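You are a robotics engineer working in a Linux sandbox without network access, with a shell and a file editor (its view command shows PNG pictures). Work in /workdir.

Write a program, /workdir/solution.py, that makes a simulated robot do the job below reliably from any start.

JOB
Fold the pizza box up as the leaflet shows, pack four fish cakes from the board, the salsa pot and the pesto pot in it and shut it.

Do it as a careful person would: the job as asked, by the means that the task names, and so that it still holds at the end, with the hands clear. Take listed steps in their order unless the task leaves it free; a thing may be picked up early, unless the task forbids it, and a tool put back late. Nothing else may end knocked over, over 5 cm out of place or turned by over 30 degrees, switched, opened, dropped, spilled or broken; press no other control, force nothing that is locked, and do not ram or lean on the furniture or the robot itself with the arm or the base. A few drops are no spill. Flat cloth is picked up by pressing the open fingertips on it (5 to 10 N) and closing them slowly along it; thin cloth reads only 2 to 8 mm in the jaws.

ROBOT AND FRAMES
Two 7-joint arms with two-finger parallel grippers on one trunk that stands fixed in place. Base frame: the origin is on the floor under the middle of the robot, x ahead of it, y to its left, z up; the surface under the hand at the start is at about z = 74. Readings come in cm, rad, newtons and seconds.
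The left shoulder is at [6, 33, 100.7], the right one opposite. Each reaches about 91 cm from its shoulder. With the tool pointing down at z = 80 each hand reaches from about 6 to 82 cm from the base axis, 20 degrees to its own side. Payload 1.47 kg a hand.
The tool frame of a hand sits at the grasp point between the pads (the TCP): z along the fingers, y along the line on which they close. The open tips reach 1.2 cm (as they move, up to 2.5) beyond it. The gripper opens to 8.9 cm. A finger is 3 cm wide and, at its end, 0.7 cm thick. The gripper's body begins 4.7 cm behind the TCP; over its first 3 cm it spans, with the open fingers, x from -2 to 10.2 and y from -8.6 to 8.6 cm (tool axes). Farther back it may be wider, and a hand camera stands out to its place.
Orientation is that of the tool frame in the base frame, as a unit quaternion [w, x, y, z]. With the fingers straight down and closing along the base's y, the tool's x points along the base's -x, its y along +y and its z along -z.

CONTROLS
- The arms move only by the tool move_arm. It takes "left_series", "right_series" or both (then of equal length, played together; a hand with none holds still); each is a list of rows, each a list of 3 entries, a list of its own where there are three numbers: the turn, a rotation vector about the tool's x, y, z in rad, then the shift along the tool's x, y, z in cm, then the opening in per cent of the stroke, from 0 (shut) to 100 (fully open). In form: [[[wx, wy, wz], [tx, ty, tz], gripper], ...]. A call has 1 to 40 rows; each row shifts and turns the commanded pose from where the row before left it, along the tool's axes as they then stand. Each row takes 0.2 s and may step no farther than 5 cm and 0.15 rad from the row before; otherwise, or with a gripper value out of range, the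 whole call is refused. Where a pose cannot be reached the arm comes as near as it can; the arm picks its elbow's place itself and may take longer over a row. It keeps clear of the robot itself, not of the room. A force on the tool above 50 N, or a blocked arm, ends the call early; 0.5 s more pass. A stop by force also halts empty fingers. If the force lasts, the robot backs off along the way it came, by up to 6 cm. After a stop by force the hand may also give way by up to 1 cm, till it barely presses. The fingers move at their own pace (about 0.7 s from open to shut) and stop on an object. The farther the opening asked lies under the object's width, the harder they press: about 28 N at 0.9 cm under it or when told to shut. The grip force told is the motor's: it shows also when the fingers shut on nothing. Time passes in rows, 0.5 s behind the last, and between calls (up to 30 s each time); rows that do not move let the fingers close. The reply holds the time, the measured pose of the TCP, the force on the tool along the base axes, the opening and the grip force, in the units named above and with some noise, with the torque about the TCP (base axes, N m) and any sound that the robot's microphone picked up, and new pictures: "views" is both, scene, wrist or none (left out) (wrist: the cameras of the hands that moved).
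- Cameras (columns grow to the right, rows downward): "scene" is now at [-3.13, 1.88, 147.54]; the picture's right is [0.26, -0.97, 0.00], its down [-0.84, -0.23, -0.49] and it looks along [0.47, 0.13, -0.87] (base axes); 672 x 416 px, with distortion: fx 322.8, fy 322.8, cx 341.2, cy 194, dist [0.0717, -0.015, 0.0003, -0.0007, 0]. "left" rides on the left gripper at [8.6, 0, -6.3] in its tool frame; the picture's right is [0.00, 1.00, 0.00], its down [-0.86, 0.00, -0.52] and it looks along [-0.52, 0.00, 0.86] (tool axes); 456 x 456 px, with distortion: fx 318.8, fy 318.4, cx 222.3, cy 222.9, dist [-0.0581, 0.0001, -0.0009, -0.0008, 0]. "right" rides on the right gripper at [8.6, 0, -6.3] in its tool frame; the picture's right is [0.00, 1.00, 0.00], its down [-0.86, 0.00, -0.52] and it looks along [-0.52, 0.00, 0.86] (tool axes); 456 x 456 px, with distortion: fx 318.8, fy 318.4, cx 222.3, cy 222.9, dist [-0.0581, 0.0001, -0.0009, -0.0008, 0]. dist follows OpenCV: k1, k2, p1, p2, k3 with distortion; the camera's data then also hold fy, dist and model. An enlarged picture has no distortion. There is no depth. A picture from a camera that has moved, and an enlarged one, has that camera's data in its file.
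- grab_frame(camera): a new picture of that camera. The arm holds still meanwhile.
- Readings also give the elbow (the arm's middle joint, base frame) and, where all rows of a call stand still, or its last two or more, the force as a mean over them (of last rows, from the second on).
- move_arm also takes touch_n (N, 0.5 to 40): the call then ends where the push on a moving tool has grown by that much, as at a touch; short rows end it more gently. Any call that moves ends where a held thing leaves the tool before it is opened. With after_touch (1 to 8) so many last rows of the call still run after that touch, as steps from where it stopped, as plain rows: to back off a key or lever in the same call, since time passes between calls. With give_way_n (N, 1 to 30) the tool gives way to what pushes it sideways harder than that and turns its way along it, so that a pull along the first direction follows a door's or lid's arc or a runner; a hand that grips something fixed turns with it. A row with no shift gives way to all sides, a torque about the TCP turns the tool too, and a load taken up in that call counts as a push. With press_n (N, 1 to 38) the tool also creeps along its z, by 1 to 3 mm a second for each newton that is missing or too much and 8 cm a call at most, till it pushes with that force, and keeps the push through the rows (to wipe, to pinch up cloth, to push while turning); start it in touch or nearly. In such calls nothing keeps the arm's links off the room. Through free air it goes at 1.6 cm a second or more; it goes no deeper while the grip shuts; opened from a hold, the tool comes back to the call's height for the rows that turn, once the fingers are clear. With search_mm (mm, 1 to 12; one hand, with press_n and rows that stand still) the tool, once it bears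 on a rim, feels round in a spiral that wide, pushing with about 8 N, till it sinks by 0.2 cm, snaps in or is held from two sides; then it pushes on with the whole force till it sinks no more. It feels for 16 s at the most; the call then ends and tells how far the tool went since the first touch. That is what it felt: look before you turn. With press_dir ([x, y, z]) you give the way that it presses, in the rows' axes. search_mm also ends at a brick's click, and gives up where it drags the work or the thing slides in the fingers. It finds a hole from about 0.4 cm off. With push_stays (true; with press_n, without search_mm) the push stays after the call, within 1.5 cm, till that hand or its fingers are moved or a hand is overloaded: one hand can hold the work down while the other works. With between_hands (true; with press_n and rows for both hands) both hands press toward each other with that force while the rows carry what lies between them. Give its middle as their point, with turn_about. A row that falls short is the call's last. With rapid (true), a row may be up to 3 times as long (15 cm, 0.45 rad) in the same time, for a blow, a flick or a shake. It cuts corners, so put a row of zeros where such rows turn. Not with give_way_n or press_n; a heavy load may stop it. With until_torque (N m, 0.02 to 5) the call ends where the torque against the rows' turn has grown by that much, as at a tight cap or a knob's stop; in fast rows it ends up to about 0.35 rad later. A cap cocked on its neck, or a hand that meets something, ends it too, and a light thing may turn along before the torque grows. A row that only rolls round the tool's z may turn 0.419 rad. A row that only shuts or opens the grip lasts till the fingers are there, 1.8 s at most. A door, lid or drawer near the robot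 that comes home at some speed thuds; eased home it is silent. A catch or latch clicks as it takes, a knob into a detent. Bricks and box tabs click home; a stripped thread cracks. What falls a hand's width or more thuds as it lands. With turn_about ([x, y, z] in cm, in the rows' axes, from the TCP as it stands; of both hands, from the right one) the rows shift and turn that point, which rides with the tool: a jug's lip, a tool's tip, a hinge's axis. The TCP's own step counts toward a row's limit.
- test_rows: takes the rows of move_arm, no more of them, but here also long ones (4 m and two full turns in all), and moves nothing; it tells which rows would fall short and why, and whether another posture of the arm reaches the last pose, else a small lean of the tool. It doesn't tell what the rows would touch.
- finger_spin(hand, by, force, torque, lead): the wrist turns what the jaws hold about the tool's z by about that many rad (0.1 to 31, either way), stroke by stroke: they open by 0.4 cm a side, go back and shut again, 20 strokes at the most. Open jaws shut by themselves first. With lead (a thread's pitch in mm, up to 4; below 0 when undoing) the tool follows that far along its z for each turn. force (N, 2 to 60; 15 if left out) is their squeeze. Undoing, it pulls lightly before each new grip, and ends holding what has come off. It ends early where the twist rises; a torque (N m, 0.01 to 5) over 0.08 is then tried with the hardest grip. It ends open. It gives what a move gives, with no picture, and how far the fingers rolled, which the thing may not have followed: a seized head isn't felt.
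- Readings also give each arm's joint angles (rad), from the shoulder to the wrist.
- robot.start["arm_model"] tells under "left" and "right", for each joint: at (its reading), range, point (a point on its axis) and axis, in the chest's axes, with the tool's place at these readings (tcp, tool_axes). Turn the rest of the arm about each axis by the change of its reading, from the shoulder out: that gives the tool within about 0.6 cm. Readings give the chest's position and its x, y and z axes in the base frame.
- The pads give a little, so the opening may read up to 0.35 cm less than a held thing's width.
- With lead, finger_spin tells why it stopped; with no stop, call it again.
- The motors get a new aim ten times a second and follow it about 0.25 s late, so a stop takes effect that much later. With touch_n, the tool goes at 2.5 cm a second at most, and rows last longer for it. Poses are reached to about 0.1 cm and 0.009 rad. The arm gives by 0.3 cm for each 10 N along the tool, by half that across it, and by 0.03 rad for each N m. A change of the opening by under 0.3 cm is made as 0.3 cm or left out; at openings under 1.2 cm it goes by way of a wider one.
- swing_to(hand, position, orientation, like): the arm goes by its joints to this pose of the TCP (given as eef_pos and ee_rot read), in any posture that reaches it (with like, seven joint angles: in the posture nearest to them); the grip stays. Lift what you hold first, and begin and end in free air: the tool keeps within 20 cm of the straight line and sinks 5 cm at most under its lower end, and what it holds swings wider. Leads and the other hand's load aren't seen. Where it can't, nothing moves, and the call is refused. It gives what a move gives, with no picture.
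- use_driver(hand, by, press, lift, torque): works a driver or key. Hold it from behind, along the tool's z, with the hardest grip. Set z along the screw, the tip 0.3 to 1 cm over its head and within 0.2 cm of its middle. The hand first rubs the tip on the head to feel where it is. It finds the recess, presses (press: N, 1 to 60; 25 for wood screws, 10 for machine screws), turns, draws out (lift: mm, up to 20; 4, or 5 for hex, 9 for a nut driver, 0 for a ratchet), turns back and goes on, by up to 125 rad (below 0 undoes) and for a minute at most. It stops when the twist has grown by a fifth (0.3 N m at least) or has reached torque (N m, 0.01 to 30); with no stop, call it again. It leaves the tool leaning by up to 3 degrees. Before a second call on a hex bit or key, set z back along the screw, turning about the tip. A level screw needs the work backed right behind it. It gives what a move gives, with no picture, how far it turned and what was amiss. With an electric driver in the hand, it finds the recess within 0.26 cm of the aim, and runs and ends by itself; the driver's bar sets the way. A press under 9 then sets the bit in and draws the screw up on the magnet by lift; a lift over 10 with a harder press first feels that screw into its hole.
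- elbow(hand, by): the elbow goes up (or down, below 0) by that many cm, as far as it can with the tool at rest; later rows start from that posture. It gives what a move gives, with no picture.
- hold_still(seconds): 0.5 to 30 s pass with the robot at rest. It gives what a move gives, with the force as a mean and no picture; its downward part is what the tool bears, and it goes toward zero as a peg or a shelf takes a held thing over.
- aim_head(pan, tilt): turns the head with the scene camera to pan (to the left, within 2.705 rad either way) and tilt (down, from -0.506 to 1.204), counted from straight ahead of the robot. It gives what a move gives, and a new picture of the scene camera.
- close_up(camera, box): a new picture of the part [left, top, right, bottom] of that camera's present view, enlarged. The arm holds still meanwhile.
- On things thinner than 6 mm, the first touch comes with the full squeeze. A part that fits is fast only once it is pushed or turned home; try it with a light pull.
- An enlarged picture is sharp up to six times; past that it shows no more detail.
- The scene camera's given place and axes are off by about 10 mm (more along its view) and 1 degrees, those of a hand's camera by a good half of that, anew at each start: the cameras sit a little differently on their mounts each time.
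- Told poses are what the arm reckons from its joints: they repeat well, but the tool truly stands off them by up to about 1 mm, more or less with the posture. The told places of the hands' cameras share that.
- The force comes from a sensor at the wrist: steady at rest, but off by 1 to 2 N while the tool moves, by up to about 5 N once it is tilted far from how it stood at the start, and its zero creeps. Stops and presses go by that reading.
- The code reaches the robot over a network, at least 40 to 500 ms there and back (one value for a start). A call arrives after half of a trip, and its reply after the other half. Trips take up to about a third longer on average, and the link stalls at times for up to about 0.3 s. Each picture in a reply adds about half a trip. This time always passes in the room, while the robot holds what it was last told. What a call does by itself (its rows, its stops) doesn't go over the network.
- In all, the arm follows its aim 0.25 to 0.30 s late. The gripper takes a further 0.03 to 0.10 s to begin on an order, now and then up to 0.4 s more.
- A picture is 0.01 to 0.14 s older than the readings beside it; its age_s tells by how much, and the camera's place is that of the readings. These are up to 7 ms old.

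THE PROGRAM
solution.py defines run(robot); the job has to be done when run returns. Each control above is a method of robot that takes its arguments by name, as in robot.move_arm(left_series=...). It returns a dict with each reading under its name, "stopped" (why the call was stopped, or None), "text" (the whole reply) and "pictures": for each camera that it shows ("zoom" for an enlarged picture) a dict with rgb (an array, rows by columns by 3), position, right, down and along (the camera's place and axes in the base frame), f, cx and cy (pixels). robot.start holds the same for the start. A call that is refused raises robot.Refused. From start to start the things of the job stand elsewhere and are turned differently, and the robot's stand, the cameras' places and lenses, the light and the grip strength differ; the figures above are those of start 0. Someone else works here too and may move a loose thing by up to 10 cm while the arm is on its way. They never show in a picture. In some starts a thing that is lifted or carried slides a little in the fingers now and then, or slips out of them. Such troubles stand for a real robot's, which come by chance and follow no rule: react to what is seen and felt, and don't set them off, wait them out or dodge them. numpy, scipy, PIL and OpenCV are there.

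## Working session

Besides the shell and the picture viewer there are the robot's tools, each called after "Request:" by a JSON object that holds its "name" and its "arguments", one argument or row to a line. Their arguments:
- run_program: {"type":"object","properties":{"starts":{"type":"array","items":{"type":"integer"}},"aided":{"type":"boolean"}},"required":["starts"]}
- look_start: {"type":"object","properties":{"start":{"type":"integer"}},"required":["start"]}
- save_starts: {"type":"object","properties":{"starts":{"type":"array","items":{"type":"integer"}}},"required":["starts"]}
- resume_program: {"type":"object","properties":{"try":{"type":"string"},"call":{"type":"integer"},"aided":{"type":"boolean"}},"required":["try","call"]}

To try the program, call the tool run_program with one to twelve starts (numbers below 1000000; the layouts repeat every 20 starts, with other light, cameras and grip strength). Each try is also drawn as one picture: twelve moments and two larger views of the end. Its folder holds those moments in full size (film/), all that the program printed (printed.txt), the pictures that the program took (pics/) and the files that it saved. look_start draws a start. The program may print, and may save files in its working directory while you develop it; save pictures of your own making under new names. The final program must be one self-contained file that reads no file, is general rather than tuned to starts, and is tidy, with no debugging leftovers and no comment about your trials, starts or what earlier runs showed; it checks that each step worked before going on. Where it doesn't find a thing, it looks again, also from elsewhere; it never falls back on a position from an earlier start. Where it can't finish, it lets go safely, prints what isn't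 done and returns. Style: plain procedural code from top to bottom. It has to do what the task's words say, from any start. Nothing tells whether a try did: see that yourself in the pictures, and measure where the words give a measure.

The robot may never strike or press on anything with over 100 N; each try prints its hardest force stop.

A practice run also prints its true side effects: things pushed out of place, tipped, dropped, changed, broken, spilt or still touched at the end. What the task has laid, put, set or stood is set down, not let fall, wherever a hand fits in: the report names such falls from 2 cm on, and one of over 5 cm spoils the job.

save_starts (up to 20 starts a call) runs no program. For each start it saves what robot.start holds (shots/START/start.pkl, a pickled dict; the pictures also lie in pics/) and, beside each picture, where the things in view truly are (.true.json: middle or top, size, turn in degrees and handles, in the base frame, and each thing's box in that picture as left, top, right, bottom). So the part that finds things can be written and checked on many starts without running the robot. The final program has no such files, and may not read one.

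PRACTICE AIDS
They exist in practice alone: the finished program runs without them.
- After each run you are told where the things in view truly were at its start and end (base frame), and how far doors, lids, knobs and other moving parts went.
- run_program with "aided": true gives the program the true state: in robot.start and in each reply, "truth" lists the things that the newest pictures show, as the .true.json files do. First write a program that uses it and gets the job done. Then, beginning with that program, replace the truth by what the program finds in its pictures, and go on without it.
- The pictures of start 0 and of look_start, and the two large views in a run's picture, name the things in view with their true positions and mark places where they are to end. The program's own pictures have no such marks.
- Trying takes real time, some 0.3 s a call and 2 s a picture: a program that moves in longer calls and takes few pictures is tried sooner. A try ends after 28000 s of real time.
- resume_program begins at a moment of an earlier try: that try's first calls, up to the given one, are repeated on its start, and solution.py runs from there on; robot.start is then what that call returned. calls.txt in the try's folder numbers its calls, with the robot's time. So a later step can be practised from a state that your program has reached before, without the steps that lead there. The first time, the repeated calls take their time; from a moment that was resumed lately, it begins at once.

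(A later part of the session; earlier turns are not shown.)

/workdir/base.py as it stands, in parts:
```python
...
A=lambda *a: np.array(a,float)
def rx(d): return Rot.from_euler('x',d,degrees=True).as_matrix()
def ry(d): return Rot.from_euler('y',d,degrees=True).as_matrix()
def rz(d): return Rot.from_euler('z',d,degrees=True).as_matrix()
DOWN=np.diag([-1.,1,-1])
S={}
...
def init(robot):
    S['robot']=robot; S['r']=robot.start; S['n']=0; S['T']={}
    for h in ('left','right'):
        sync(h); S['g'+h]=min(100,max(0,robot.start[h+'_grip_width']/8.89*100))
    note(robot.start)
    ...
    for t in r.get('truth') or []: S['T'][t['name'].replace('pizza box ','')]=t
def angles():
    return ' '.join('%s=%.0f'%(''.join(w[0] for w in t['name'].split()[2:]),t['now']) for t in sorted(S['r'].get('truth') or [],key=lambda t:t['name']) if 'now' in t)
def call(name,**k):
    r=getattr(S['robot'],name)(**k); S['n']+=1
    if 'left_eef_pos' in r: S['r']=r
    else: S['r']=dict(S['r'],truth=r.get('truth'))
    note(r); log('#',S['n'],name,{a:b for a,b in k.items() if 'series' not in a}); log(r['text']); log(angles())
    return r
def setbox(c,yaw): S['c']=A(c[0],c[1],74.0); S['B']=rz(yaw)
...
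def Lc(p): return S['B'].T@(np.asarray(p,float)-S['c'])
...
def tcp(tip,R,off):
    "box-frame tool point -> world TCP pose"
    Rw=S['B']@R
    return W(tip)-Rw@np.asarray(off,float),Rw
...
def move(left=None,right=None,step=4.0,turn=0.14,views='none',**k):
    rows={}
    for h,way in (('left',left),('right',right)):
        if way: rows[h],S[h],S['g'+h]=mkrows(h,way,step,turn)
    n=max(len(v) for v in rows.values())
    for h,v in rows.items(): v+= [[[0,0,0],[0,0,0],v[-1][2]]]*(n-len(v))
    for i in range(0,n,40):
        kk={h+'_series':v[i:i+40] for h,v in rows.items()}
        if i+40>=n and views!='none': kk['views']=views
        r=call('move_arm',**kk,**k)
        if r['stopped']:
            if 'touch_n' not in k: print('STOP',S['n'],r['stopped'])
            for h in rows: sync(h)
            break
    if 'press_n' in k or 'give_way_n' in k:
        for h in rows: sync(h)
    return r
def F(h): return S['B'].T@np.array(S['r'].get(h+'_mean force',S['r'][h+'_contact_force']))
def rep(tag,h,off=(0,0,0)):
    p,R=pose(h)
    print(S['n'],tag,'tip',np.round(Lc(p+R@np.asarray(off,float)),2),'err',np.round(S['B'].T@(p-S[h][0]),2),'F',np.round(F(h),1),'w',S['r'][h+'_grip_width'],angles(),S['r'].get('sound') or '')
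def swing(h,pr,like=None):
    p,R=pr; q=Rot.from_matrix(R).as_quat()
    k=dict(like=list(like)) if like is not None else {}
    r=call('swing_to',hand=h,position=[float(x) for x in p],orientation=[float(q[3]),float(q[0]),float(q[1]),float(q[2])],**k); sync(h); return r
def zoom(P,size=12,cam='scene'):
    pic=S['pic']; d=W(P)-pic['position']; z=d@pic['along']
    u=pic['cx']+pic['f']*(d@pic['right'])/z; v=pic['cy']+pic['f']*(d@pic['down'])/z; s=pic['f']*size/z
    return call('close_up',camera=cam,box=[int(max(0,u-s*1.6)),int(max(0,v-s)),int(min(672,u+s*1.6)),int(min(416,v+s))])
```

Request:
{"name": "run_program", "arguments": {
  "starts": [3],
  "aided": true
}}

```text
start 3: the program ran to its end; ended at 33 s after 20 calls; force stops 0; side effects: cake box front is still touched; picture: runs/005_start3/film.png
truly, at the start (base frame, cm): pizza box middle [39.4, -18.3, 74.1], turned 173.0 degrees; fish cake middle [51.0, 16.2, 76.2], turned -44.0 degrees; pizza box inside top [39.4, -18.5, 74.3], turned 173.0 degrees; fish cake middle [42.9, 25.1, 76.2], turned 6.0 degrees; fish cake middle [51.5, 24.6, 76.2], turned -94.0 degrees; fish cake middle [42.4, 16.7, 76.2], turned 56.0 degrees; salsa pot middle [34.0, 25.7, 76.5], turned 86.0 degrees; pesto pot middle [33.4, 17.3, 76.5], turned 106.0 degrees; board middle [42.5, 20.9, 74.6], turned 86.0 degrees; pizza box left front ear middle [52.9, -7.7, 74.1], turned to -0.0 degrees (shut 90.0, open 0.0); pizza box left side middle [51.4, -19.8, 74.1], turned to 0.0 degrees (shut 90.0, open 0.0); pizza box wall top middle [41.3, -3.6, 74.1], turned to -0.0 degrees (shut 90.0, open 0.0); pizza box front wall middle [40.9, -6.3, 74.1], turned to -0.0 degrees (shut 90.0, open 0.0); pizza box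 inner wall middle [41.6, -0.9, 74.1], turned to 0.0 degrees (shut 90.0, open 0.0); box leaflet middle [73.3, -26.3, 87.3], turned -108.0 degrees; pizza box left back ear middle [49.8, -31.8, 74.1], turned to 0.0 degrees (shut 90.0, open 0.0)
truly, at the end (base frame, cm): pizza box middle [39.9, -18.4, 74.2], turned 173.0 degrees; fish cake middle [51.0, 16.2, 76.2], turned -44.0 degrees; pizza box inside top [39.9, -18.6, 74.3], turned 173.0 degrees; fish cake middle [42.9, 25.1, 76.2], turned 6.0 degrees; fish cake middle [51.5, 24.6, 76.2], turned -94.0 degrees; fish cake middle [42.4, 16.7, 76.2], turned 56.0 degrees; salsa pot middle [34.0, 25.7, 76.5], turned 86.0 degrees; pesto pot middle [33.4, 17.3, 76.5], turned 106.0 degrees; pizza box front wall middle [41.4, -6.4, 74.1], turned to -0.0 degrees (shut 90.0, open 0.0); pizza box wall top middle [41.7, -3.7, 74.1], turned to 0.0 degrees (shut 90.0, open 0.0); pizza box inner wall middle [42.1, -1.1, 74.2], turned to -0.0 degrees (shut 90.0, open 0.0); pizza box right side middle [28.0, -17.0, 74.2], turned to 0.1 degrees (shut 90.0, open 0.0); pizza box right front ear middle [29.5, -4.8, 74.2], turned to 0.0 degrees (shut 90.0, open 0.0); pizza box left front ear middle [53.4, -7.7, 74.2], turned to 0.0 degrees (shut 90.0, open 0.0); pizza box right back ear middle [26.5, -28.9, 74.2], turned to 0.0 degrees (shut 90.0, open 0.0); pizza box left side middle [51.9, -19.9, 74.2], turned to 0.0 degrees (shut 90.0, open 0.0)
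truly, parts that move: pizza box left front ear turns from 90 (shut) to 0 (open) degrees: -0 at the start, -0 to -0 on the way, 0 at the end; pizza box left side turns from 90 (shut) to 0 (open) degrees: 0 at the start, 0 to 0 on the way, 0 at the end; pizza box wall top turns from 90 (shut) to 0 (open) degrees: -0 at the start, -0 to -0 on the way, 0 at the end; pizza box front wall turns from 90 (shut) to 0 (open) degrees: -0 at the start, -0 to -0 on the way, -0 at the end; pizza box inner wall turns from 90 (shut) to 0 (open) degrees: 0 at the start, 0 to 0 on the way, -0 at the end; pizza box left back ear turns from 90 (shut) to 0 (open) degrees: 0 at the start, 0 to 0 on the way, 0 at the end; pizza box right side turns from 90 (shut) to 0 (open) degrees: 0 at the start, 0 to 0.1 on the way, 0.1 at the end; pizza box right back ear turns from 90 (shut) to 0 (open) degrees: 0 at the start, 0 to 0 on the way, 0 at the end
2 L tip [-1.000e-02  1.016e+01  3.010e+00] err [-0.11  5.05  1.05] F [-0.1 -0.  -0.1] w 0.0 fw=-0 iw=0 lfe=-0 ls=0 rbe=0 rfe=-0 rs=0 wt=-0 
3 Ltouch tip [-0.06 10.14  0.83] err [0. 0. 0.] F [-0.5 -0.3  0.6] w 0.0 fw=-0 iw=0 lfe=0 ls=0 rbe=0 rfe=0 rs=0 wt=0 
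4 Lpress tip [-0.05 10.12  0.82] err [ 0.01 -0.02  0.19] F [-0.5  0.   3. ] w 0.0 fw=-0 iw=0 lfe=0 ls=0 rbe=0 rfe=0 rs=0 wt=0 
5 Lstill tip [-0.05 10.12  0.82] err [ 0.01 -0.02  0.19] F [-0.4  0.   3. ] w 0.0 fw=-0 iw=0 lfe=0 ls=0 rbe=0 rfe=0 rs=0 wt=0 
6 Rtouch tip [-16.74  -3.04  -0.05] err [0. 0. 0.] F [1.3 0.4 0.9] w 0.0 fw=-0 iw=0 lfe=0 ls=-0 rbe=0 rfe=0 rs=0 wt=0 
6 L tip [-0.05 10.13  0.83] err [ 0.01 -0.01  0.2 ] F [ 0.  -0.3  0.8] w 0.0 fw=-0 iw=0 lfe=0 ls=-0 rbe=0 rfe=0 rs=0 wt=0 
7 Rstill tip [-16.76  -3.09  -0.07] err [-0.02 -0.05 -0.02] F [ 0.  -0.3  0.4] w 0.0 fw=0 iw=0 lfe=0 ls=-0 rbe=0 rfe=0 rs=-0 wt=0 
8 Rup tip [-16.87  -3.09   0.04] err [-0.07 -0.09 -0.01] F [ 0.2 -0.2  0. ] w 0.0 fw=0 iw=0 lfe=0 ls=-0 rbe=0 rfe=0 rs=-0 wt=0 
10 Redge tip [-1.553e+01 -3.070e+00  1.000e-02] err [-0.03 -0.07 -0.04] F [-0.7 -0.2 -0.1] w 0.0 fw=-0 iw=0 lfe=0 ls=0 rbe=0 rfe=0 rs=-0 wt=0 
11 arc3 tip [-15.42  -2.94   0.23] err [-0.03  0.06 -0.  ] F [-0.4 -0.  -0. ] w 0.0 fw=0 iw=0 lfe=0 ls=0 rbe=0 rfe=0 rs=0 wt=0 
12 arc6 tip [-15.45  -2.99   0.41] err [-0.07  0.01 -0.01] F [ 0.1 -0.  -0.1] w 0.0 fw=0 iw=0 lfe=0 ls=0 rbe=0 rfe=0 rs=0 wt=0 
13 arc10 tip [-15.34  -2.97   0.62] err [ 0.    0.03 -0.04] F [ 0.1 -0.1 -0.1] w 0.0 fw=-0 iw=0 lfe=0 ls=0 rbe=0 rfe=0 rs=0 wt=0 
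14 arc20 tip [-15.2   -3.02   1.22] err [-0.05 -0.02 -0.04] F [ 0.1 -0.1 -0. ] w 0.0 fw=-0 iw=-0 lfe=0 ls=0 rbe=0 rfe=0 rs=0 wt=0 
15 arc30 tip [-14.87  -3.03   1.78] err [-0.03 -0.03 -0.03] F [0. 0. 0.] w 0.0 fw=-0 iw=-0 lfe=0 ls=0 rbe=0 rfe=0 rs=0 wt=0 
16 arc45 tip [-14.23  -3.05   2.54] err [-0.04 -0.05 -0.  ] F [-0. -0. -0.] w 0.0 fw=-0 iw=-0 lfe=0 ls=0 rbe=0 rfe=0 rs=0 wt=0 
17 arc60 tip [-13.41  -3.03   3.05] err [-0.09 -0.03 -0.05] F [-0.  -0.1  0. ] w 0.0 fw=-0 iw=-0 lfe=0 ls=0 rbe=0 rfe=0 rs=0 wt=0 
fw=-0 iw=-0 lfe=0 ls=0 rbe=0 rfe=0 rs=0 wt=0
19 free tip [-19.34  -3.8    4.07] err [-0.07 -0.04 -0.03] F [-0.1 -0.1  0. ] w 0.0 fw=-0 iw=-0 lfe=0 ls=0 rbe=0 rfe=0 rs=0 wt=0 
fw=-0 iw=-0 lfe=0 ls=0 rbe=0 rfe=0 rs=0 wt=0
```

```bash
cd /workdir; grep -v -E "joint|elbow|chest|head pan|ee_rot|torque|finger_force|grip_width|^fw|^$" runs/005_start3/log.txt | head -70; ls runs/005_start3/pics
```

```text
# 1 move_arm {}
time: 3.1
left_eef_pos: [40.84, -2.99, 92.38]
left_contact_force: [-0.1, -0.3, -0.1]
right_eef_pos: [22.36, -19.2, 84.49]
right_contact_force: [0.2, -0.4, 0.2]
bw=-0 fw=-0 iw=0 lfe=-0 rbe=0 rfe=-0 rs=0 wt=-0
# 2 move_arm {}
time: 4.5
left_eef_pos: [40.7, -7.27, 79.32]
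left_contact_force: [-0.1, 0.0, -0.1]
right_eef_pos: [22.36, -19.21, 78.02]
right_contact_force: [0.0, -0.1, 0.0]
# 3 move_arm {'touch_n': 4}
time: 8.0
left_eef_pos: [40.65, -7.28, 77.14]
left_contact_force: [-0.5, -0.2, 0.6]
right_eef_pos: [22.36, -19.2, 78.02]
right_contact_force: [0.1, 0.0, -0.1]
stopped in row 14 (left hand): the force on the tool changed by as much as was asked; the commanded pose now lies on the row's line, as far along as the tool got
# 4 move_arm {}
time: 9.2
left_eef_pos: [40.66, -7.3, 77.13]
left_contact_force: [-0.4, 0.1, 3.0]
left_mean force: [-0.47, 0.07, 3.03]
right_eef_pos: [22.36, -19.2, 78.02]
right_contact_force: [0.0, -0.1, -0.1]
right_mean force: [0.02, -0.08, 0.01]
# 5 move_arm {}
time: 10.5
left_eef_pos: [40.66, -7.3, 77.13]
left_contact_force: [-0.4, 0.0, 3.0]
left_mean force: [-0.44, 0.07, 3.03]
right_eef_pos: [22.36, -19.2, 78.02]
right_contact_force: [0.0, -0.2, -0.1]
right_mean force: [0.02, -0.11, 0.0]
# 6 move_arm {'touch_n': 2}
time: 13.2
left_eef_pos: [40.66, -7.29, 77.14]
left_contact_force: [0.0, -0.3, 0.8]
right_eef_pos: [22.41, -19.18, 76.45]
right_contact_force: [1.3, 0.2, 0.9]
stopped in row 10 (right hand): the force on the tool changed by as much as was asked; the commanded pose now lies on the row's line, as far along as the tool got
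# 7 move_arm {}
time: 14.5
left_eef_pos: [40.66, -7.29, 77.14]
left_contact_force: [-0.3, -0.2, 0.9]
left_mean force: [-0.39, -0.36, 0.9]
right_eef_pos: [22.38, -19.23, 76.43]
right_contact_force: [0.0, -0.2, 0.0]
right_mean force: [-0.02, -0.27, 0.42]
# 8 move_arm {}
time: 15.7
left_eef_pos: [40.66, -7.3, 77.14]
left_contact_force: [-0.3, -0.4, 0.8]
left_mean force: [-0.35, -0.41, 0.8]
right_eef_pos: [22.27, -19.22, 76.54]
right_contact_force: [0.2, -0.2, 0.0]
right_mean force: [0.17, -0.19, 0.04]
# 9 close_up {'camera': 'scene', 'box': [346, 194, 459, 265]}
5.87 times; it has an f, cx and cy of its own
# 10 move_arm {'touch_n': 3}
time: 19.2
left_eef_pos: [40.67, -7.29, 77.14]
left_contact_force: [0.1, -0.4, 0.9]
right_eef_pos: [23.61, -19.37, 76.51]
right_contact_force: [-0.7, -0.1, -0.1]
# 11 move_arm {}
time: 20.4
left_eef_pos: [40.66, -7.29, 77.14]
000_left.json
000_left.png
000_right.json
000_right.png
000_scene.json
000_scene.png
011_zoom.json
011_zoom.png
023_zoom.json
023_zoom.png
025_zoom.json
025_zoom.png
```

View /workdir/runs/005_start3/film.png

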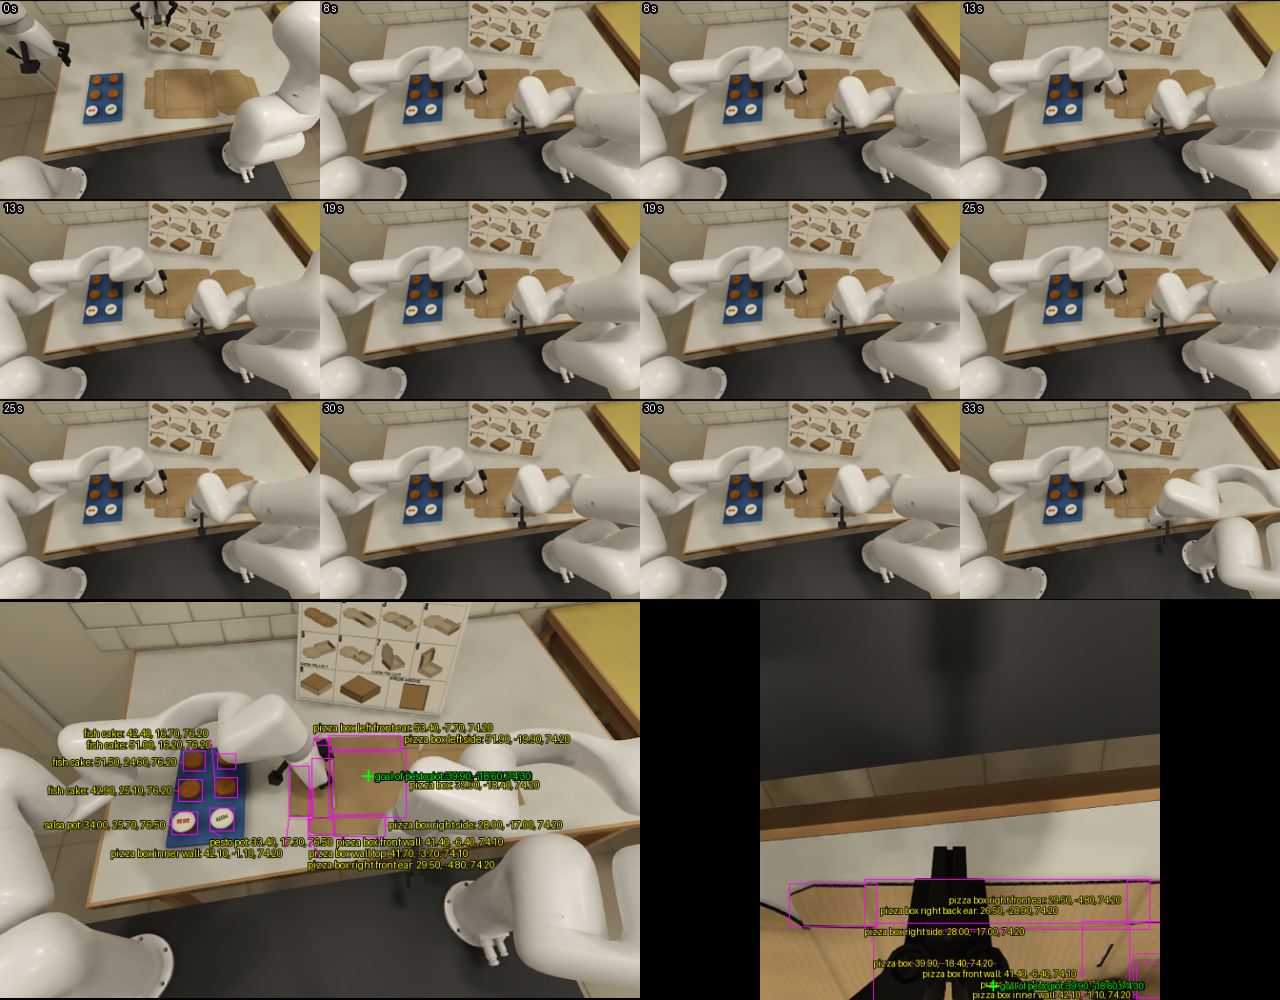

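```bash
cd /workdir; head -48 runs/005_start3/log.txt; cat runs/005_start3/calls.txt | head -12
```

```text
# 1 move_arm {}
time: 3.1
left_eef_pos: [40.84, -2.99, 92.38]
left_ee_rot: [0.13, 0.666, 0.719, -0.148]
left_contact_force: [-0.1, -0.3, -0.1]
left_ft_torque: [0.03, 0.03, -0.02]
left_grip_width: 0.6
left_finger_force: 0.1
left_joint angles: [2.62, -1.838, -1.122, 2.154, -1.552, 1.691, -3.06]
left_elbow: [33.39, 43.3, 95.09]
left hand out of reach, approached as far as the arm can: row 12 (row 12: joint 7 at its end (1 is at the shoulder); short by 1.6 cm and 0.07 rad)
right_eef_pos: [22.36, -19.2, 84.49]
right_ee_rot: [0.0, 0.065, 0.998, 0.0]
right_contact_force: [0.2, -0.4, 0.2]
right_ft_torque: [0.06, 0.04, 0.0]
right_grip_width: 0.0
right_finger_force: 20.8
right_joint angles: [0.318, -0.881, 0.489, 3.046, 0.454, 0.967, -2.641]
right_elbow: [-13.4, -36.8, 122.89]
left joints allow a turn about the tool's z of: [0.0, -6.109]
right joints allow a turn about the tool's z of: [1.396, -1.571]
chest position: [-0.02, -0.01, 100.69]
chest axes: [[1.0, -0.0002, 0.0], [0.0002, 1.0, 0.0], [0.0, 0.0, 1.0]]
head pan, tilt: [-0.148, 1.054]
bw=-0 fw=-0 iw=0 lfe=-0 rbe=0 rfe=-0 rs=0 wt=-0
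# 2 move_arm {}
time: 4.5
left_eef_pos: [40.7, -7.27, 79.32]
left_ee_rot: [0.128, 0.665, 0.721, -0.146]
left_contact_force: [-0.1, 0.0, -0.1]
left_ft_torque: [0.0, 0.0, -0.01]
left_grip_width: 0.0
left_finger_force: 22.7
left_joint angles: [2.602, -1.693, -1.553, 2.128, -1.66, 1.258, -3.051]
left_elbow: [33.71, 43.51, 97.19]
right_eef_pos: [22.36, -19.21, 78.02]
right_ee_rot: [0.0, 0.064, 0.998, -0.001]
right_contact_force: [0.0, -0.1, 0.0]
right_ft_torque: [0.02, -0.01, 0.0]
right_grip_width: 0.0
right_finger_force: 20.5
right_joint angles: [0.368, -0.539, 0.522, 3.121, 0.504, 0.559, -2.625]
right_elbow: [-5.42, -34.6, 128.21]
left joints allow a turn about the tool's z of: [0.0, -6.109]
right joints allow a turn about the tool's z of: [0.0, -1.571]
chest position: [-0.02, -0.0, 100.69]
chest axes: [[1.0, 0.0, 0.0], [0.0, 1.0, 0.0], [0.0, 0.0, 1.0]]
head pan, tilt: [-0.148, 1.054]
1 3.1 s move_arm
2 4.5 s move_arm
3 8.0 s move_arm
4 9.2 s move_arm
5 10.5 s move_arm
6 13.2 s move_arm
7 14.5 s move_arm
8 15.7 s move_arm
9 15.8 s close_up
10 19.2 s move_arm
11 20.4 s move_arm
12 21.7 s move_arm
```

```bash
cd /workdir; python3 - <<'E'
s=open('base.py').read()
s=s.replace("""        if r['stopped']:
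""","""        short=[l for l in r['text'].split('\\n') if 'short by' in l or 'out of reach' in l]
        if short: print('SHORT',S['n'],short[0][:200])
        if r['stopped'] or short:
""").replace("if 'touch_n' not in k: print","if r['stopped'] and 'touch_n' not in k: print")
s=s.replace("""S['r'].get('sound') or '')""","""*[l for l in S['r']['text'].split('\\n') if 'sound' in l or 'heard' in l or 'click' in l])""")
s=s.replace("np.round(Lc(p+R@np.asarray(off,float)),2)","fm(Lc(p+R@np.asarray(off,float)))").replace("np.round(S['B'].T@(p-S[h][0]),2)","fm(S['B'].T@(p-S[h][0]))").replace("np.round(F(h),1)","fm(F(h))")
s+='''
def fm(v): return '['+' '.join('%.2f'%x for x in v)+']'
LIKE={'left':[0.8,-0.1,0,1.8,0,1.2,2.3],'right':[0.5,-0.1,0,1.8,0,1.2,2.0]}
def hold(h,n=15):
    p,R=S[h]
    return move(**{h:[(p,R,S['g'+h])]*4},press_n=n,press_dir=[float(x) for x in R.T@A(0,0,-1)],push_stays=True)
def still(h,n=3): return move(**{h:[(*S[h],S['g'+h])]*n})
'''
open('base.py','w').write(s)
E
cat > e1.py <<'E'
def run(robot):
    init(robot); S['pic']=robot.start['pictures']['scene']
    setbox((47.1,-7.7),3)
    T=(0,0,2.5)
    RL=rx(-20)@rz(-90)@DOWN
    RR=rx(10)@rz(90)@DOWN
    swing('right',tcp((-8,-12,25),RR,T),LIKE['right']); print(S['r']['right_joint angles'])
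    swing('left',tcp((0,15,25),RL,T),LIKE['left']); print(S['r']['left_joint angles'])
    RR=rz(90)@DOWN
    move(right=[(*tcp((-16.2,-4,8),RR,T),0)],left=[(*tcp((0,7,10),RL,T),0)])
    move(left=[(*tcp((0,6,1.2),RL,T),0)],right=[(*tcp((-16.2,-4,0.8),RR,T),0)])
    hold('left'); rep('Lhold','left',T)
    move(right=[(*tcp((-16.2,-4,-1),RR,T),0)],step=0.1,touch_n=2); rep('Rtouch','right',T); rep('L','left',T)
    z0=Lc(S['right'][0])[2]-2.5
    move(right=[(*tcp((-16.2,-4,z0+0.07),RR,T),0)]*3); rep('Rup','right',T)
    zoom((-12,-3,0),8)
    move(right=[(*tcp((-14.5,-4,z0+0.07),RR,T),0)],step=0.05,touch_n=3); rep('Redge','right',T)
    x0=Lc(S['right'][0])[0]
    L=-9.65-(x0+0.7)-0.08
    for a in (0,3,6,10,20,30,45,60):
        t=np.radians(a)
        move(right=[(*tcp((-9.65-L*np.cos(t)-0.7,-4,z0+0.07+L*np.sin(t)*0.85),RR,T),0)]*3,step=0.3); rep('arc%d'%a,'right',T)
    zoom((-12,-3,0),8); rep('L','left',T)
    move(right=[(S['right'][0]+A(-4,0,1),S['right'][1],0)]*3,step=1); rep('free','right',T)
E
cat base.py e1.py > solution.py
```

```text
(no output)
```

Request:
{"name": "run_program", "arguments": {
  "starts": [16],
  "aided": true
}}

```text
start 16: the program ran to its end; ended at 41 s after 19 calls; force stops 0; side effects: cake box is still touched; picture: runs/006_start16/film.png
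truly, at the start (base frame, cm): pizza box middle [47.1, -7.7, 74.1], turned -177.0 degrees; fish cake middle [57.0, 25.8, 76.2], turned 119.0 degrees; pizza box inside top [47.1, -7.8, 74.3], turned -177.0 degrees; fish cake middle [64.9, 28.6, 76.2], turned 169.0 degrees; fish cake middle [54.1, 34.0, 76.2], turned 19.0 degrees; fish cake middle [62.1, 36.7, 76.2], turned 69.0 degrees; salsa pot middle [59.9, 17.3, 76.5], turned -161.0 degrees; pesto pot middle [67.9, 20.1, 76.5], turned -141.0 degrees; pizza box right side middle [35.1, -8.3, 74.1], turned to 0.0 degrees (shut 90.0, open 0.0); board middle [61.0, 27.0, 74.6], turned -161.0 degrees; pizza box right front ear middle [34.5, 4.0, 74.1], turned to -0.0 degrees (shut 90.0, open 0.0); pizza box front wall middle [46.5, 4.4, 74.1], turned to -0.0 degrees (shut 90.0, open 0.0); pizza box wall top middle [46.4, 7.1, 74.1], turned to -0.0 degrees (shut 90.0, open 0.0); pizza box right back ear middle [35.7, -20.3, 74.1], turned to 0.0 degrees (shut 90.0, open 0.0); pizza box inner wall middle [46.2, 9.8, 74.1], turned to 0.0 degrees (shut 90.0, open 0.0); pizza box back wall middle [47.7, -19.7, 74.1], turned to -0.0 degrees (shut 90.0, open 0.0)
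truly, at the end (base frame, cm): pizza box middle [47.3, -7.8, 74.1], turned -177.0 degrees; fish cake middle [57.0, 25.8, 76.2], turned 119.0 degrees; pizza box inside top [47.3, -7.9, 74.3], turned -177.0 degrees; fish cake middle [64.9, 28.6, 76.2], turned 169.0 degrees; fish cake middle [54.1, 34.0, 76.2], turned 19.0 degrees; fish cake middle [62.1, 36.7, 76.2], turned 69.0 degrees; salsa pot middle [59.9, 17.3, 76.5], turned -161.0 degrees; pesto pot middle [67.9, 20.1, 76.5], turned -141.0 degrees; pizza box front wall middle [46.7, 4.3, 74.2], turned to 0.0 degrees (shut 90.0, open 0.0); pizza box wall top middle [46.6, 7.0, 74.2], turned to -0.0 degrees (shut 90.0, open 0.0); pizza box right side middle [35.3, -8.4, 74.1], turned to -0.0 degrees (shut 90.0, open 0.0); pizza box inner wall middle [46.4, 9.7, 74.2], turned to -0.0 degrees (shut 90.0, open 0.0); pizza box right back ear middle [35.9, -20.4, 74.2], turned to 0.0 degrees (shut 90.0, open 0.0); pizza box right front ear middle [34.7, 3.8, 74.2], turned to 0.0 degrees (shut 90.0, open 0.0); pizza box left front ear middle [58.7, 5.1, 74.2], turned to 0.0 degrees (shut 90.0, open 0.0); pizza box left side middle [59.4, -7.2, 74.2], turned to 0.0 degrees (shut 90.0, open 0.0)
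truly, parts that move: pizza box right side turns from 90 (shut) to 0 (open) degrees: 0 at the start, 0 to 0 on the way, -0 at the end; pizza box right front ear turns from 90 (shut) to 0 (open) degrees: -0 at the start, -0 to -0 on the way, 0 at the end; pizza box front wall turns from 90 (shut) to 0 (open) degrees: -0 at the start, -0 to -0 on the way, 0 at the end; pizza box wall top turns from 90 (shut) to 0 (open) degrees: -0 at the start, -0 to -0 on the way, -0 at the end; pizza box right back ear turns from 90 (shut) to 0 (open) degrees: 0 at the start, 0 to 0 on the way, 0 at the end; pizza box inner wall turns from 90 (shut) to 0 (open) degrees: 0 at the start, 0 to 0 on the way, -0 at the end; pizza box back wall turns from 90 (shut) to 0 (open) degrees: -0 at the start, -0 to -0 on the way, -0 at the end; pizza box right lid wing turns from 90 (shut) to 0 (open) degrees: 0 at the start, 0 to 0 on the way, 0 at the end
[0.01, -0.438, 0.202, 2.327, 0.274, 1.234, 1.621]
[0.782, -0.147, -0.339, 2.126, 0.307, 1.007, 1.916]
5 Lhold tip [0.10 5.87 0.68] err [0.00 0.00 0.00] F [-3.01 1.44 10.96] w 0.0 fw=0 iw=-0 lfe=0 ls=0 rbe=0 rfe=0 rs=0 wt=-0
6 Rtouch tip [-16.11 -3.99 -0.05] err [0.00 0.00 0.00] F [0.09 -0.11 0.00] w 0.0 fw=0 iw=-0 lfe=0 ls=0 rbe=0 rfe=0 rs=0 wt=-0
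6 L tip [0.10 5.86 0.68] err [-0.00 -0.01 0.00] F [-4.22 1.72 15.70] w 0.0 fw=0 iw=-0 lfe=0 ls=0 rbe=0 rfe=0 rs=0 wt=-0
7 Rup tip [-16.20 -4.11 -0.03] err [-0.01 -0.11 -0.05] F [-0.02 -0.01 -0.10] w 0.0 fw=0 iw=-0 lfe=0 ls=0 rbe=0 rfe=0 rs=0 wt=-0
9 Redge tip [-14.87 -4.07 0.08] err [0.00 0.00 0.00] F [0.57 -0.53 1.90] w 0.0 fw=0 iw=-0 lfe=0 ls=0 rbe=0 rfe=0 rs=-0 wt=-0
10 arc0 tip [-14.92 -4.05 -0.05] err [-0.11 -0.05 -0.07] F [-1.26 -1.09 3.23] w 0.0 fw=0 iw=-0 lfe=0 ls=0 rbe=0 rfe=0 rs=0 wt=-0
11 arc3 tip [-14.80 -4.01 0.18] err [0.01 -0.01 -0.04] F [-0.38 -0.19 -0.01] w 0.0 fw=0 iw=-0 lfe=0 ls=0 rbe=0 rfe=0 rs=-0 wt=-0
12 arc6 tip [-14.83 -4.03 0.36] err [-0.04 -0.03 -0.06] F [-0.01 -0.09 0.03] w 0.0 fw=0 iw=-0 lfe=0 ls=0 rbe=0 rfe=0 rs=-0 wt=-0
13 arc10 tip [-14.77 -4.00 0.61] err [-0.02 0.01 -0.07] F [-0.07 -0.06 -0.02] w 0.0 fw=0 iw=-0 lfe=0 ls=0 rbe=0 rfe=0 rs=-0 wt=-0
14 arc20 tip [-14.56 -3.98 1.24] err [-0.01 0.03 -0.07] F [0.03 -0.10 -0.10] w 0.0 fw=0 iw=-0 lfe=0 ls=0 rbe=0 rfe=0 rs=-0 wt=-0
15 arc30 tip [-14.24 -3.98 1.81] err [-0.02 0.02 -0.10] F [-0.08 -0.08 -0.12] w 0.0 fw=0 iw=-0 lfe=0 ls=0 rbe=0 rfe=0 rs=-0 wt=-0
16 arc45 tip [-13.52 -3.97 2.63] err [-0.01 0.03 -0.07] F [-0.09 -0.15 -0.06] w 0.0 fw=0 iw=-0 lfe=0 ls=0 rbe=0 rfe=0 rs=-0 wt=-0
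17 arc60 tip [-12.57 -4.03 3.20] err [0.02 -0.03 -0.10] F [-0.01 -0.12 -0.10] w 0.0 fw=0 iw=-0 lfe=0 ls=0 rbe=0 rfe=0 rs=-0 wt=-0
18 L tip [0.16 5.84 0.67] err [0.06 -0.02 -0.01] F [-3.12 1.22 15.35] w 0.0 fw=0 iw=-0 lfe=0 ls=0 rbe=0 rfe=0 rs=-0 wt=-0
19 free tip [-16.60 -3.78 4.22] err [-0.02 0.01 -0.08] F [-0.06 -0.04 -0.06] w 0.0 fw=0 iw=-0 lfe=0 ls=0 rbe=0 rfe=0 rs=-0 wt=-0
```

```bash
cd /workdir; cat > e1.py <<'E'
def run(robot):
    init(robot); S['pic']=robot.start['pictures']['scene']
    setbox((47.1,-7.7),3)
    T=(0,0,0)
    # left camera looks level along -Y at right fingers
    RL=rx(-59)@rz(-90)@DOWN
    RR=rz(90)@DOWN
    swing('right',tcp((0,-12,25),RR,T),LIKE['right'])
    RL=rx(-90)@rx(-31)@rz(-90)@DOWN
    RL=rx(-59)@rz(-90)@DOWN
    swing('left',tcp((0,8,25),RL,T),LIKE['left']); print(S['r']['left_joint angles'])
    cam=Lc(S['left'][0]+S['left'][1]@A(8.6,0,-6.3)); print(cam, S['B'].T@S['left'][1]@A(-.52,0,.86))
    P=(0,-12,cam[2]+0)
    for g in (100,50,0):
        move(right=[(*tcp(P,RR,T),g)]*6)
        r=call('grab_frame',camera='left'); rep('g','right')
    move(right=[(*tcp(P,DOWN,T),0)])
    r=call('grab_frame',camera='left')
    call('close_up',camera='left',box=[160,160,290,290])
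    move(right=[(*tcp(P,RR,T),0)])
    call('close_up',camera='left',box=[160,160,290,290])
    RL=rx(-20)@rz(-90)@DOWN; T=(0,0,2.5)
    move(left=[(*tcp((0,15,20),RL,T),0)])
    RR=ry(-6)@rz(90)@DOWN
    print(RR)
    TR=(0,-4.44,1.2)
    move(right=[(*tcp((-15.2,-4,8),RR,TR),100)],left=[(*tcp((2,7,10),RL,T),0)])
    move(left=[(*tcp((2,6,1.2),RL,T),0)],right=[(*tcp((-15.2,-4,0.8),RR,TR),100)])
    hold('left'); rep('Lhold','left',T)
    move(right=[(*tcp((-15.2,-4,-1),RR,TR),100)],step=0.1,touch_n=2); rep('Rtouch','right',TR); rep('L','left',T)
    z0=Lc(S['right'][0]+S['right'][1]@TR)[2]
    zoom((-12,-3,0),8)
    move(right=[(*tcp((-13.8,-4,z0+0.03),RR,TR),100)],step=0.05,touch_n=4); rep('Redge','right',TR)
    x0=Lc(S['right'][0]+S['right'][1]@TR)[0]
    L=-9.65-x0-0.1
    for a in (0,3,6,10,20,30,45,60):
        t=np.radians(a)
        move(right=[(*tcp((-9.65-L*np.cos(t),-4,z0+0.03+L*np.sin(t)*0.85),RR,TR),100)]*3,step=0.3); rep('arc%d'%a,'right',TR)
    zoom((-12,-3,0),8); rep('L','left',T)
    move(right=[(S['right'][0]+A(-3,0,0),S['right'][1],100)]*3,step=1); rep('free','right',TR)
E
cat base.py e1.py > solution.py
```

```text
(no output)
```

Request:
{"name": "run_program", "arguments": {
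  "starts": [16],
  "aided": true
}}

```text
start 16: the program ran to its end; ended at 56 s after 30 calls; force stops 0; side effects: cake box is still touched; picture: runs/007_start16/film.png
truly, at the start (base frame, cm): pizza box middle [47.1, -7.7, 74.1], turned -177.0 degrees; fish cake middle [57.0, 25.8, 76.2], turned 119.0 degrees; pizza box inside top [47.1, -7.8, 74.3], turned -177.0 degrees; fish cake middle [64.9, 28.6, 76.2], turned 169.0 degrees; fish cake middle [54.1, 34.0, 76.2], turned 19.0 degrees; fish cake middle [62.1, 36.7, 76.2], turned 69.0 degrees; salsa pot middle [59.9, 17.3, 76.5], turned -161.0 degrees; pesto pot middle [67.9, 20.1, 76.5], turned -141.0 degrees; pizza box right side middle [35.1, -8.3, 74.1], turned to 0.0 degrees (shut 90.0, open 0.0); board middle [61.0, 27.0, 74.6], turned -161.0 degrees; pizza box right front ear middle [34.5, 4.0, 74.1], turned to -0.0 degrees (shut 90.0, open 0.0); pizza box front wall middle [46.5, 4.4, 74.1], turned to -0.0 degrees (shut 90.0, open 0.0); pizza box wall top middle [46.4, 7.1, 74.1], turned to -0.0 degrees (shut 90.0, open 0.0); pizza box right back ear middle [35.7, -20.3, 74.1], turned to 0.0 degrees (shut 90.0, open 0.0); pizza box inner wall middle [46.2, 9.8, 74.1], turned to 0.0 degrees (shut 90.0, open 0.0); pizza box back wall middle [47.7, -19.7, 74.1], turned to -0.0 degrees (shut 90.0, open 0.0)
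truly, at the end (base frame, cm): pizza box middle [47.2, -7.7, 74.1], turned -177.0 degrees; fish cake middle [57.0, 25.8, 76.2], turned 119.0 degrees; pizza box inside top [47.2, -7.9, 74.3], turned -177.0 degrees; fish cake middle [62.1, 36.7, 76.2], turned 69.0 degrees; pizza box front wall middle [46.6, 4.3, 74.2], turned to 0.0 degrees (shut 90.0, open 0.0); pizza box wall top middle [46.5, 7.1, 74.2], turned to -0.0 degrees (shut 90.0, open 0.0); pizza box right side middle [35.2, -8.3, 74.1], turned to -0.0 degrees (shut 90.0, open 0.0); pizza box inner wall middle [46.4, 9.7, 74.2], turned to -0.0 degrees (shut 90.0, open 0.0); pizza box right back ear middle [35.8, -20.3, 74.2], turned to 0.0 degrees (shut 90.0, open 0.0); pizza box left side middle [59.3, -7.2, 74.2], turned to 0.0 degrees (shut 90.0, open 0.0); pizza box right front ear middle [34.6, 3.9, 74.2], turned to 0.0 degrees (shut 90.0, open 0.0); pizza box back wall middle [47.8, -19.8, 74.1], turned to -0.0 degrees (shut 90.0, open 0.0); pizza box left back ear middle [59.8, -19.2, 74.2], turned to 0.0 degrees (shut 90.0, open 0.0); pizza box right lid wing middle [37.3, -32.2, 74.2], turned to 0.0 degrees (shut 90.0, open 0.0); pizza box lid middle [48.3, -31.3, 74.1], turned to 0.0 degrees (shut 90.0, open 0.0); board middle [61.0, 27.0, 74.6], turned -161.0 degrees
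truly, parts that move: pizza box right side turns from 90 (shut) to 0 (open) degrees: 0 at the start, 0 to 0 on the way, -0 at the end; pizza box right front ear turns from 90 (shut) to 0 (open) degrees: -0 at the start, -0 to -0 on the way, 0 at the end; pizza box front wall turns from 90 (shut) to 0 (open) degrees: -0 at the start, -0 to -0 on the way, 0 at the end; pizza box wall top turns from 90 (shut) to 0 (open) degrees: -0 at the start, -0 to -0 on the way, -0 at the end; pizza box right back ear turns from 90 (shut) to 0 (open) degrees: 0 at the start, 0 to 0 on the way, 0 at the end; pizza box inner wall turns from 90 (shut) to 0 (open) degrees: 0 at the start, 0 to 0 on the way, -0 at the end; pizza box back wall turns from 90 (shut) to 0 (open) degrees: -0 at the start, -0 to -0 on the way, -0 at the end; pizza box lid turns from 90 (shut) to 0 (open) degrees: 0 at the start, 0 to 0 on the way, 0 at the end
[1.072, -0.049, -0.663, 2.29, 1.342, 0.883, 1.094]
[2.42731488e-03 1.77957084e+01 2.09104486e+01] [ 0.00220936 -1.0049664   0.00613552]
4 g tip [-0.05 -12.01 20.89] err [-0.05 -0.01 -0.02] F [0.06 -0.00 -0.08] w 8.88 bw=-0 fw=-0 lbe=0 llw=0 l=0 rbe=0 rlw=0 wt=-0
6 g tip [-0.05 -12.00 20.88] err [-0.05 -0.00 -0.03] F [-0.02 -0.01 0.07] w 4.45 bw=-0 fw=-0 lbe=0 llw=0 l=0 rbe=0 rlw=0 wt=-0
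8 g tip [-0.05 -12.00 20.88] err [-0.05 -0.00 -0.03] F [-0.02 -0.04 0.06] w 0.0 bw=-0 fw=-0 lbe=0 llw=0 l=0 rbe=0 rlw=0 wt=-0
[[-2.20828221e-16 -9.94521895e-01  1.04528463e-01]
 [-1.00000000e+00  2.22044605e-16  0.00000000e+00]
 [-2.32099813e-17 -1.04528463e-01 -9.94521895e-01]]
17 Lhold tip [2.01 6.09 0.65] err [0.00 0.00 0.00] F [-3.14 1.97 11.57] w 0.0 fw=0 iw=-0 lfe=0 ls=0 rbe=0 rfe=0 rs=0 wt=-0
18 Rtouch tip [-15.12 -3.97 0.00] err [0.00 0.00 0.00] F [-1.13 -0.54 1.10] w 8.88 fw=0 iw=-0 lfe=0 ls=0 rbe=0 rfe=0 rs=0 wt=-0
18 L tip [2.02 6.09 0.65] err [0.01 -0.00 0.00] F [-3.76 2.70 15.40] w 0.0 fw=0 iw=-0 lfe=0 ls=0 rbe=0 rfe=0 rs=0 wt=-0
20 Redge tip [-13.79 -4.01 0.14] err [0.01 0.00 0.10] F [-1.09 0.26 1.30] w 8.95 fw=0 iw=-0 lfe=0 ls=0 rbe=0 rfe=0 rs=-0 wt=-0
21 arc0 tip [-13.72 -4.00 0.17] err [-0.02 0.02 0.13] F [-1.15 -0.31 1.34] w 8.95 fw=0 iw=-0 lfe=0 ls=0 rbe=0 rfe=0 rs=-0 wt=-0
22 arc3 tip [-13.69 -3.96 0.29] err [0.00 0.06 0.09] F [-0.86 -0.12 0.92] w 8.88 fw=0 iw=-0 lfe=0 ls=0 rbe=0 rfe=0 rs=-0 wt=-0
23 arc6 tip [-13.71 -3.95 0.45] err [-0.03 0.07 0.07] F [-0.17 -0.05 -0.19] w 8.88 fw=0 iw=-0 lfe=0 ls=0 rbe=0 rfe=0 rs=-0 wt=-0
24 arc10 tip [-13.59 -3.93 0.72] err [0.05 0.08 0.10] F [-0.12 -0.13 -0.26] w 8.88 fw=0 iw=-0 lfe=0 ls=0 rbe=0 rfe=0 rs=-0 wt=-0
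25 arc20 tip [-13.48 -4.00 1.33] err [-0.03 0.02 0.13] F [-0.23 -0.02 -0.21] w 8.88 fw=0 iw=-0 lfe=0 ls=0 rbe=0 rfe=0 rs=-0 wt=-0
26 arc30 tip [-13.12 -3.96 1.86] err [0.04 0.03 0.11] F [-0.17 -0.04 -0.14] w 8.88 fw=0 iw=-0 lfe=0 ls=0 rbe=0 rfe=0 rs=-0 wt=-0
27 arc45 tip [-12.47 -3.97 2.60] err [0.04 0.01 0.13] F [-0.23 -0.04 -0.20] w 8.88 fw=0 iw=-0 lfe=0 ls=0 rbe=0 rfe=0 rs=-0 wt=-0
28 arc60 tip [-11.71 -3.95 3.04] err [-0.03 0.04 0.03] F [-0.14 0.17 -0.19] w 8.88 fw=0 iw=-0 lfe=0 ls=0 rbe=0 rfe=0 rs=-0 wt=-0
29 L tip [2.04 6.07 0.65] err [0.03 -0.02 0.00] F [-3.18 2.22 14.98] w 0.0 fw=0 iw=-0 lfe=0 ls=0 rbe=0 rfe=0 rs=-0 wt=-0
30 free tip [-14.64 -3.85 3.09] err [0.03 -0.02 0.08] F [-0.28 0.07 -0.22] w 8.88 fw=0 iw=-0 lfe=0 ls=0 rbe=0 rfe=0 rs=-0 wt=-0
```

```bash
cd /workdir; ls runs/007_start16/pics/*.png; python3 -c "
from PIL import Image
import glob
fs=[f for f in sorted(glob.glob('runs/007_start16/pics/*.png')) if '000_' not in f]
W=Image.new('RGB',(456*4,456*2))
for i,f in enumerate(fs[:8]):
    W.paste(Image.open(f).resize((456,456)),((i%4)*456,(i//4)*456))
W.save('pics/f.png')"
```

```text
runs/007_start16/pics/000_left.png
runs/007_start16/pics/000_right.png
runs/007_start16/pics/000_scene.png
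runs/007_start16/pics/006_left.png
runs/007_start16/pics/008_left.png
runs/007_start16/pics/011_left.png
runs/007_start16/pics/013_left.png
runs/007_start16/pics/015_zoom.png
runs/007_start16/pics/017_zoom.png
runs/007_start16/pics/025_zoom.png
runs/007_start16/pics/038_zoom.png
```

View /workdir/pics/f.png

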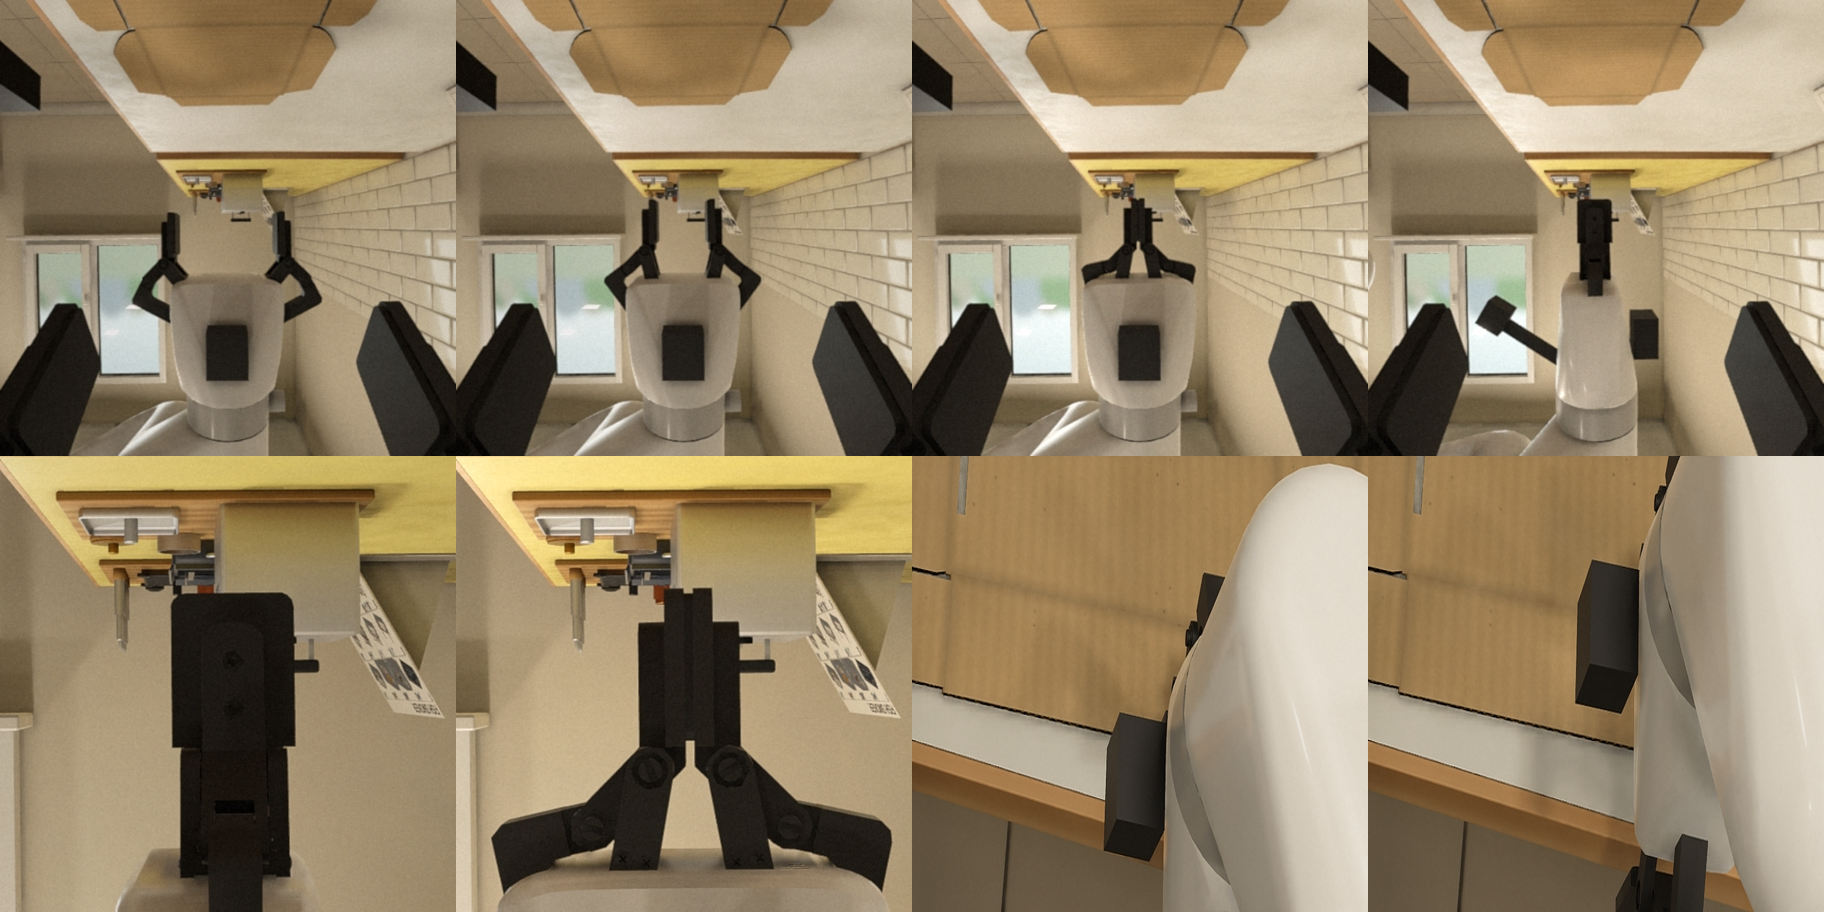

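```bash
cd /workdir; python3 - <<'E'
s=open('base.py').read()
s=s.replace("def angles():\n    return","def angles():\n    return",1)
s=s.replace("if 'now' in t)","if 'now' in t and abs(t['now'])>0.5)")
open('base.py','w').write(s)
E
cat > e1.py <<'E'
def run(robot):
    init(robot); S['pic']=robot.start['pictures']['scene']
    setbox((47.1,-7.7),3)
    T=(0,0,2.5)
    RL=rx(-20)@rz(-90)@DOWN
    RR=ry(-3.5)@rz(90)@DOWN
    TR=(0,4.44,1.2)
    swing('right',tcp((-12,-12,25),RR,TR),LIKE['right'])
    swing('left',tcp((0,15,25),RL,T),LIKE['left'])
    move(right=[(*tcp((-15.0,-4,8),RR,TR),100)],left=[(*tcp((2,7,10),RL,T),0)])
    move(left=[(*tcp((2,6,1.2),RL,T),0)],right=[(*tcp((-15.0,-4,0.8),RR,TR),100)])
    hold('left',20); rep('Lhold','left',T)
    move(right=[(*tcp((-15.0,-4,-1),RR,TR),100)],step=0.1,touch_n=2); rep('Rtouch','right',TR)
    z0=Lc(S['right'][0]+S['right'][1]@TR)[2]
    for x in (-15,-14.8,-14.6,-14.5,-14.4,-14.3,-14.2,-14.1):
        move(right=[(*tcp((x,-4,z0-0.15),RR,TR),100)]*3); rep('x%.1f'%x,'right',TR)
    L=-9.65-x
    for a in (0,3,6,10,20,30,45,60):
        t=np.radians(a)
        move(right=[(*tcp((-9.65-L*np.cos(t),-4,z0+L*np.sin(t)*0.85),RR,TR),100)]*3,step=0.3); rep('arc%d'%a,'right',TR)
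    rep('L','left',T)
    move(right=[(S['right'][0]+A(-3,0,0),S['right'][1],100)]*3,step=1); rep('free','right',TR)
E
cat base.py e1.py > solution.py
```

```text
(no output)
```

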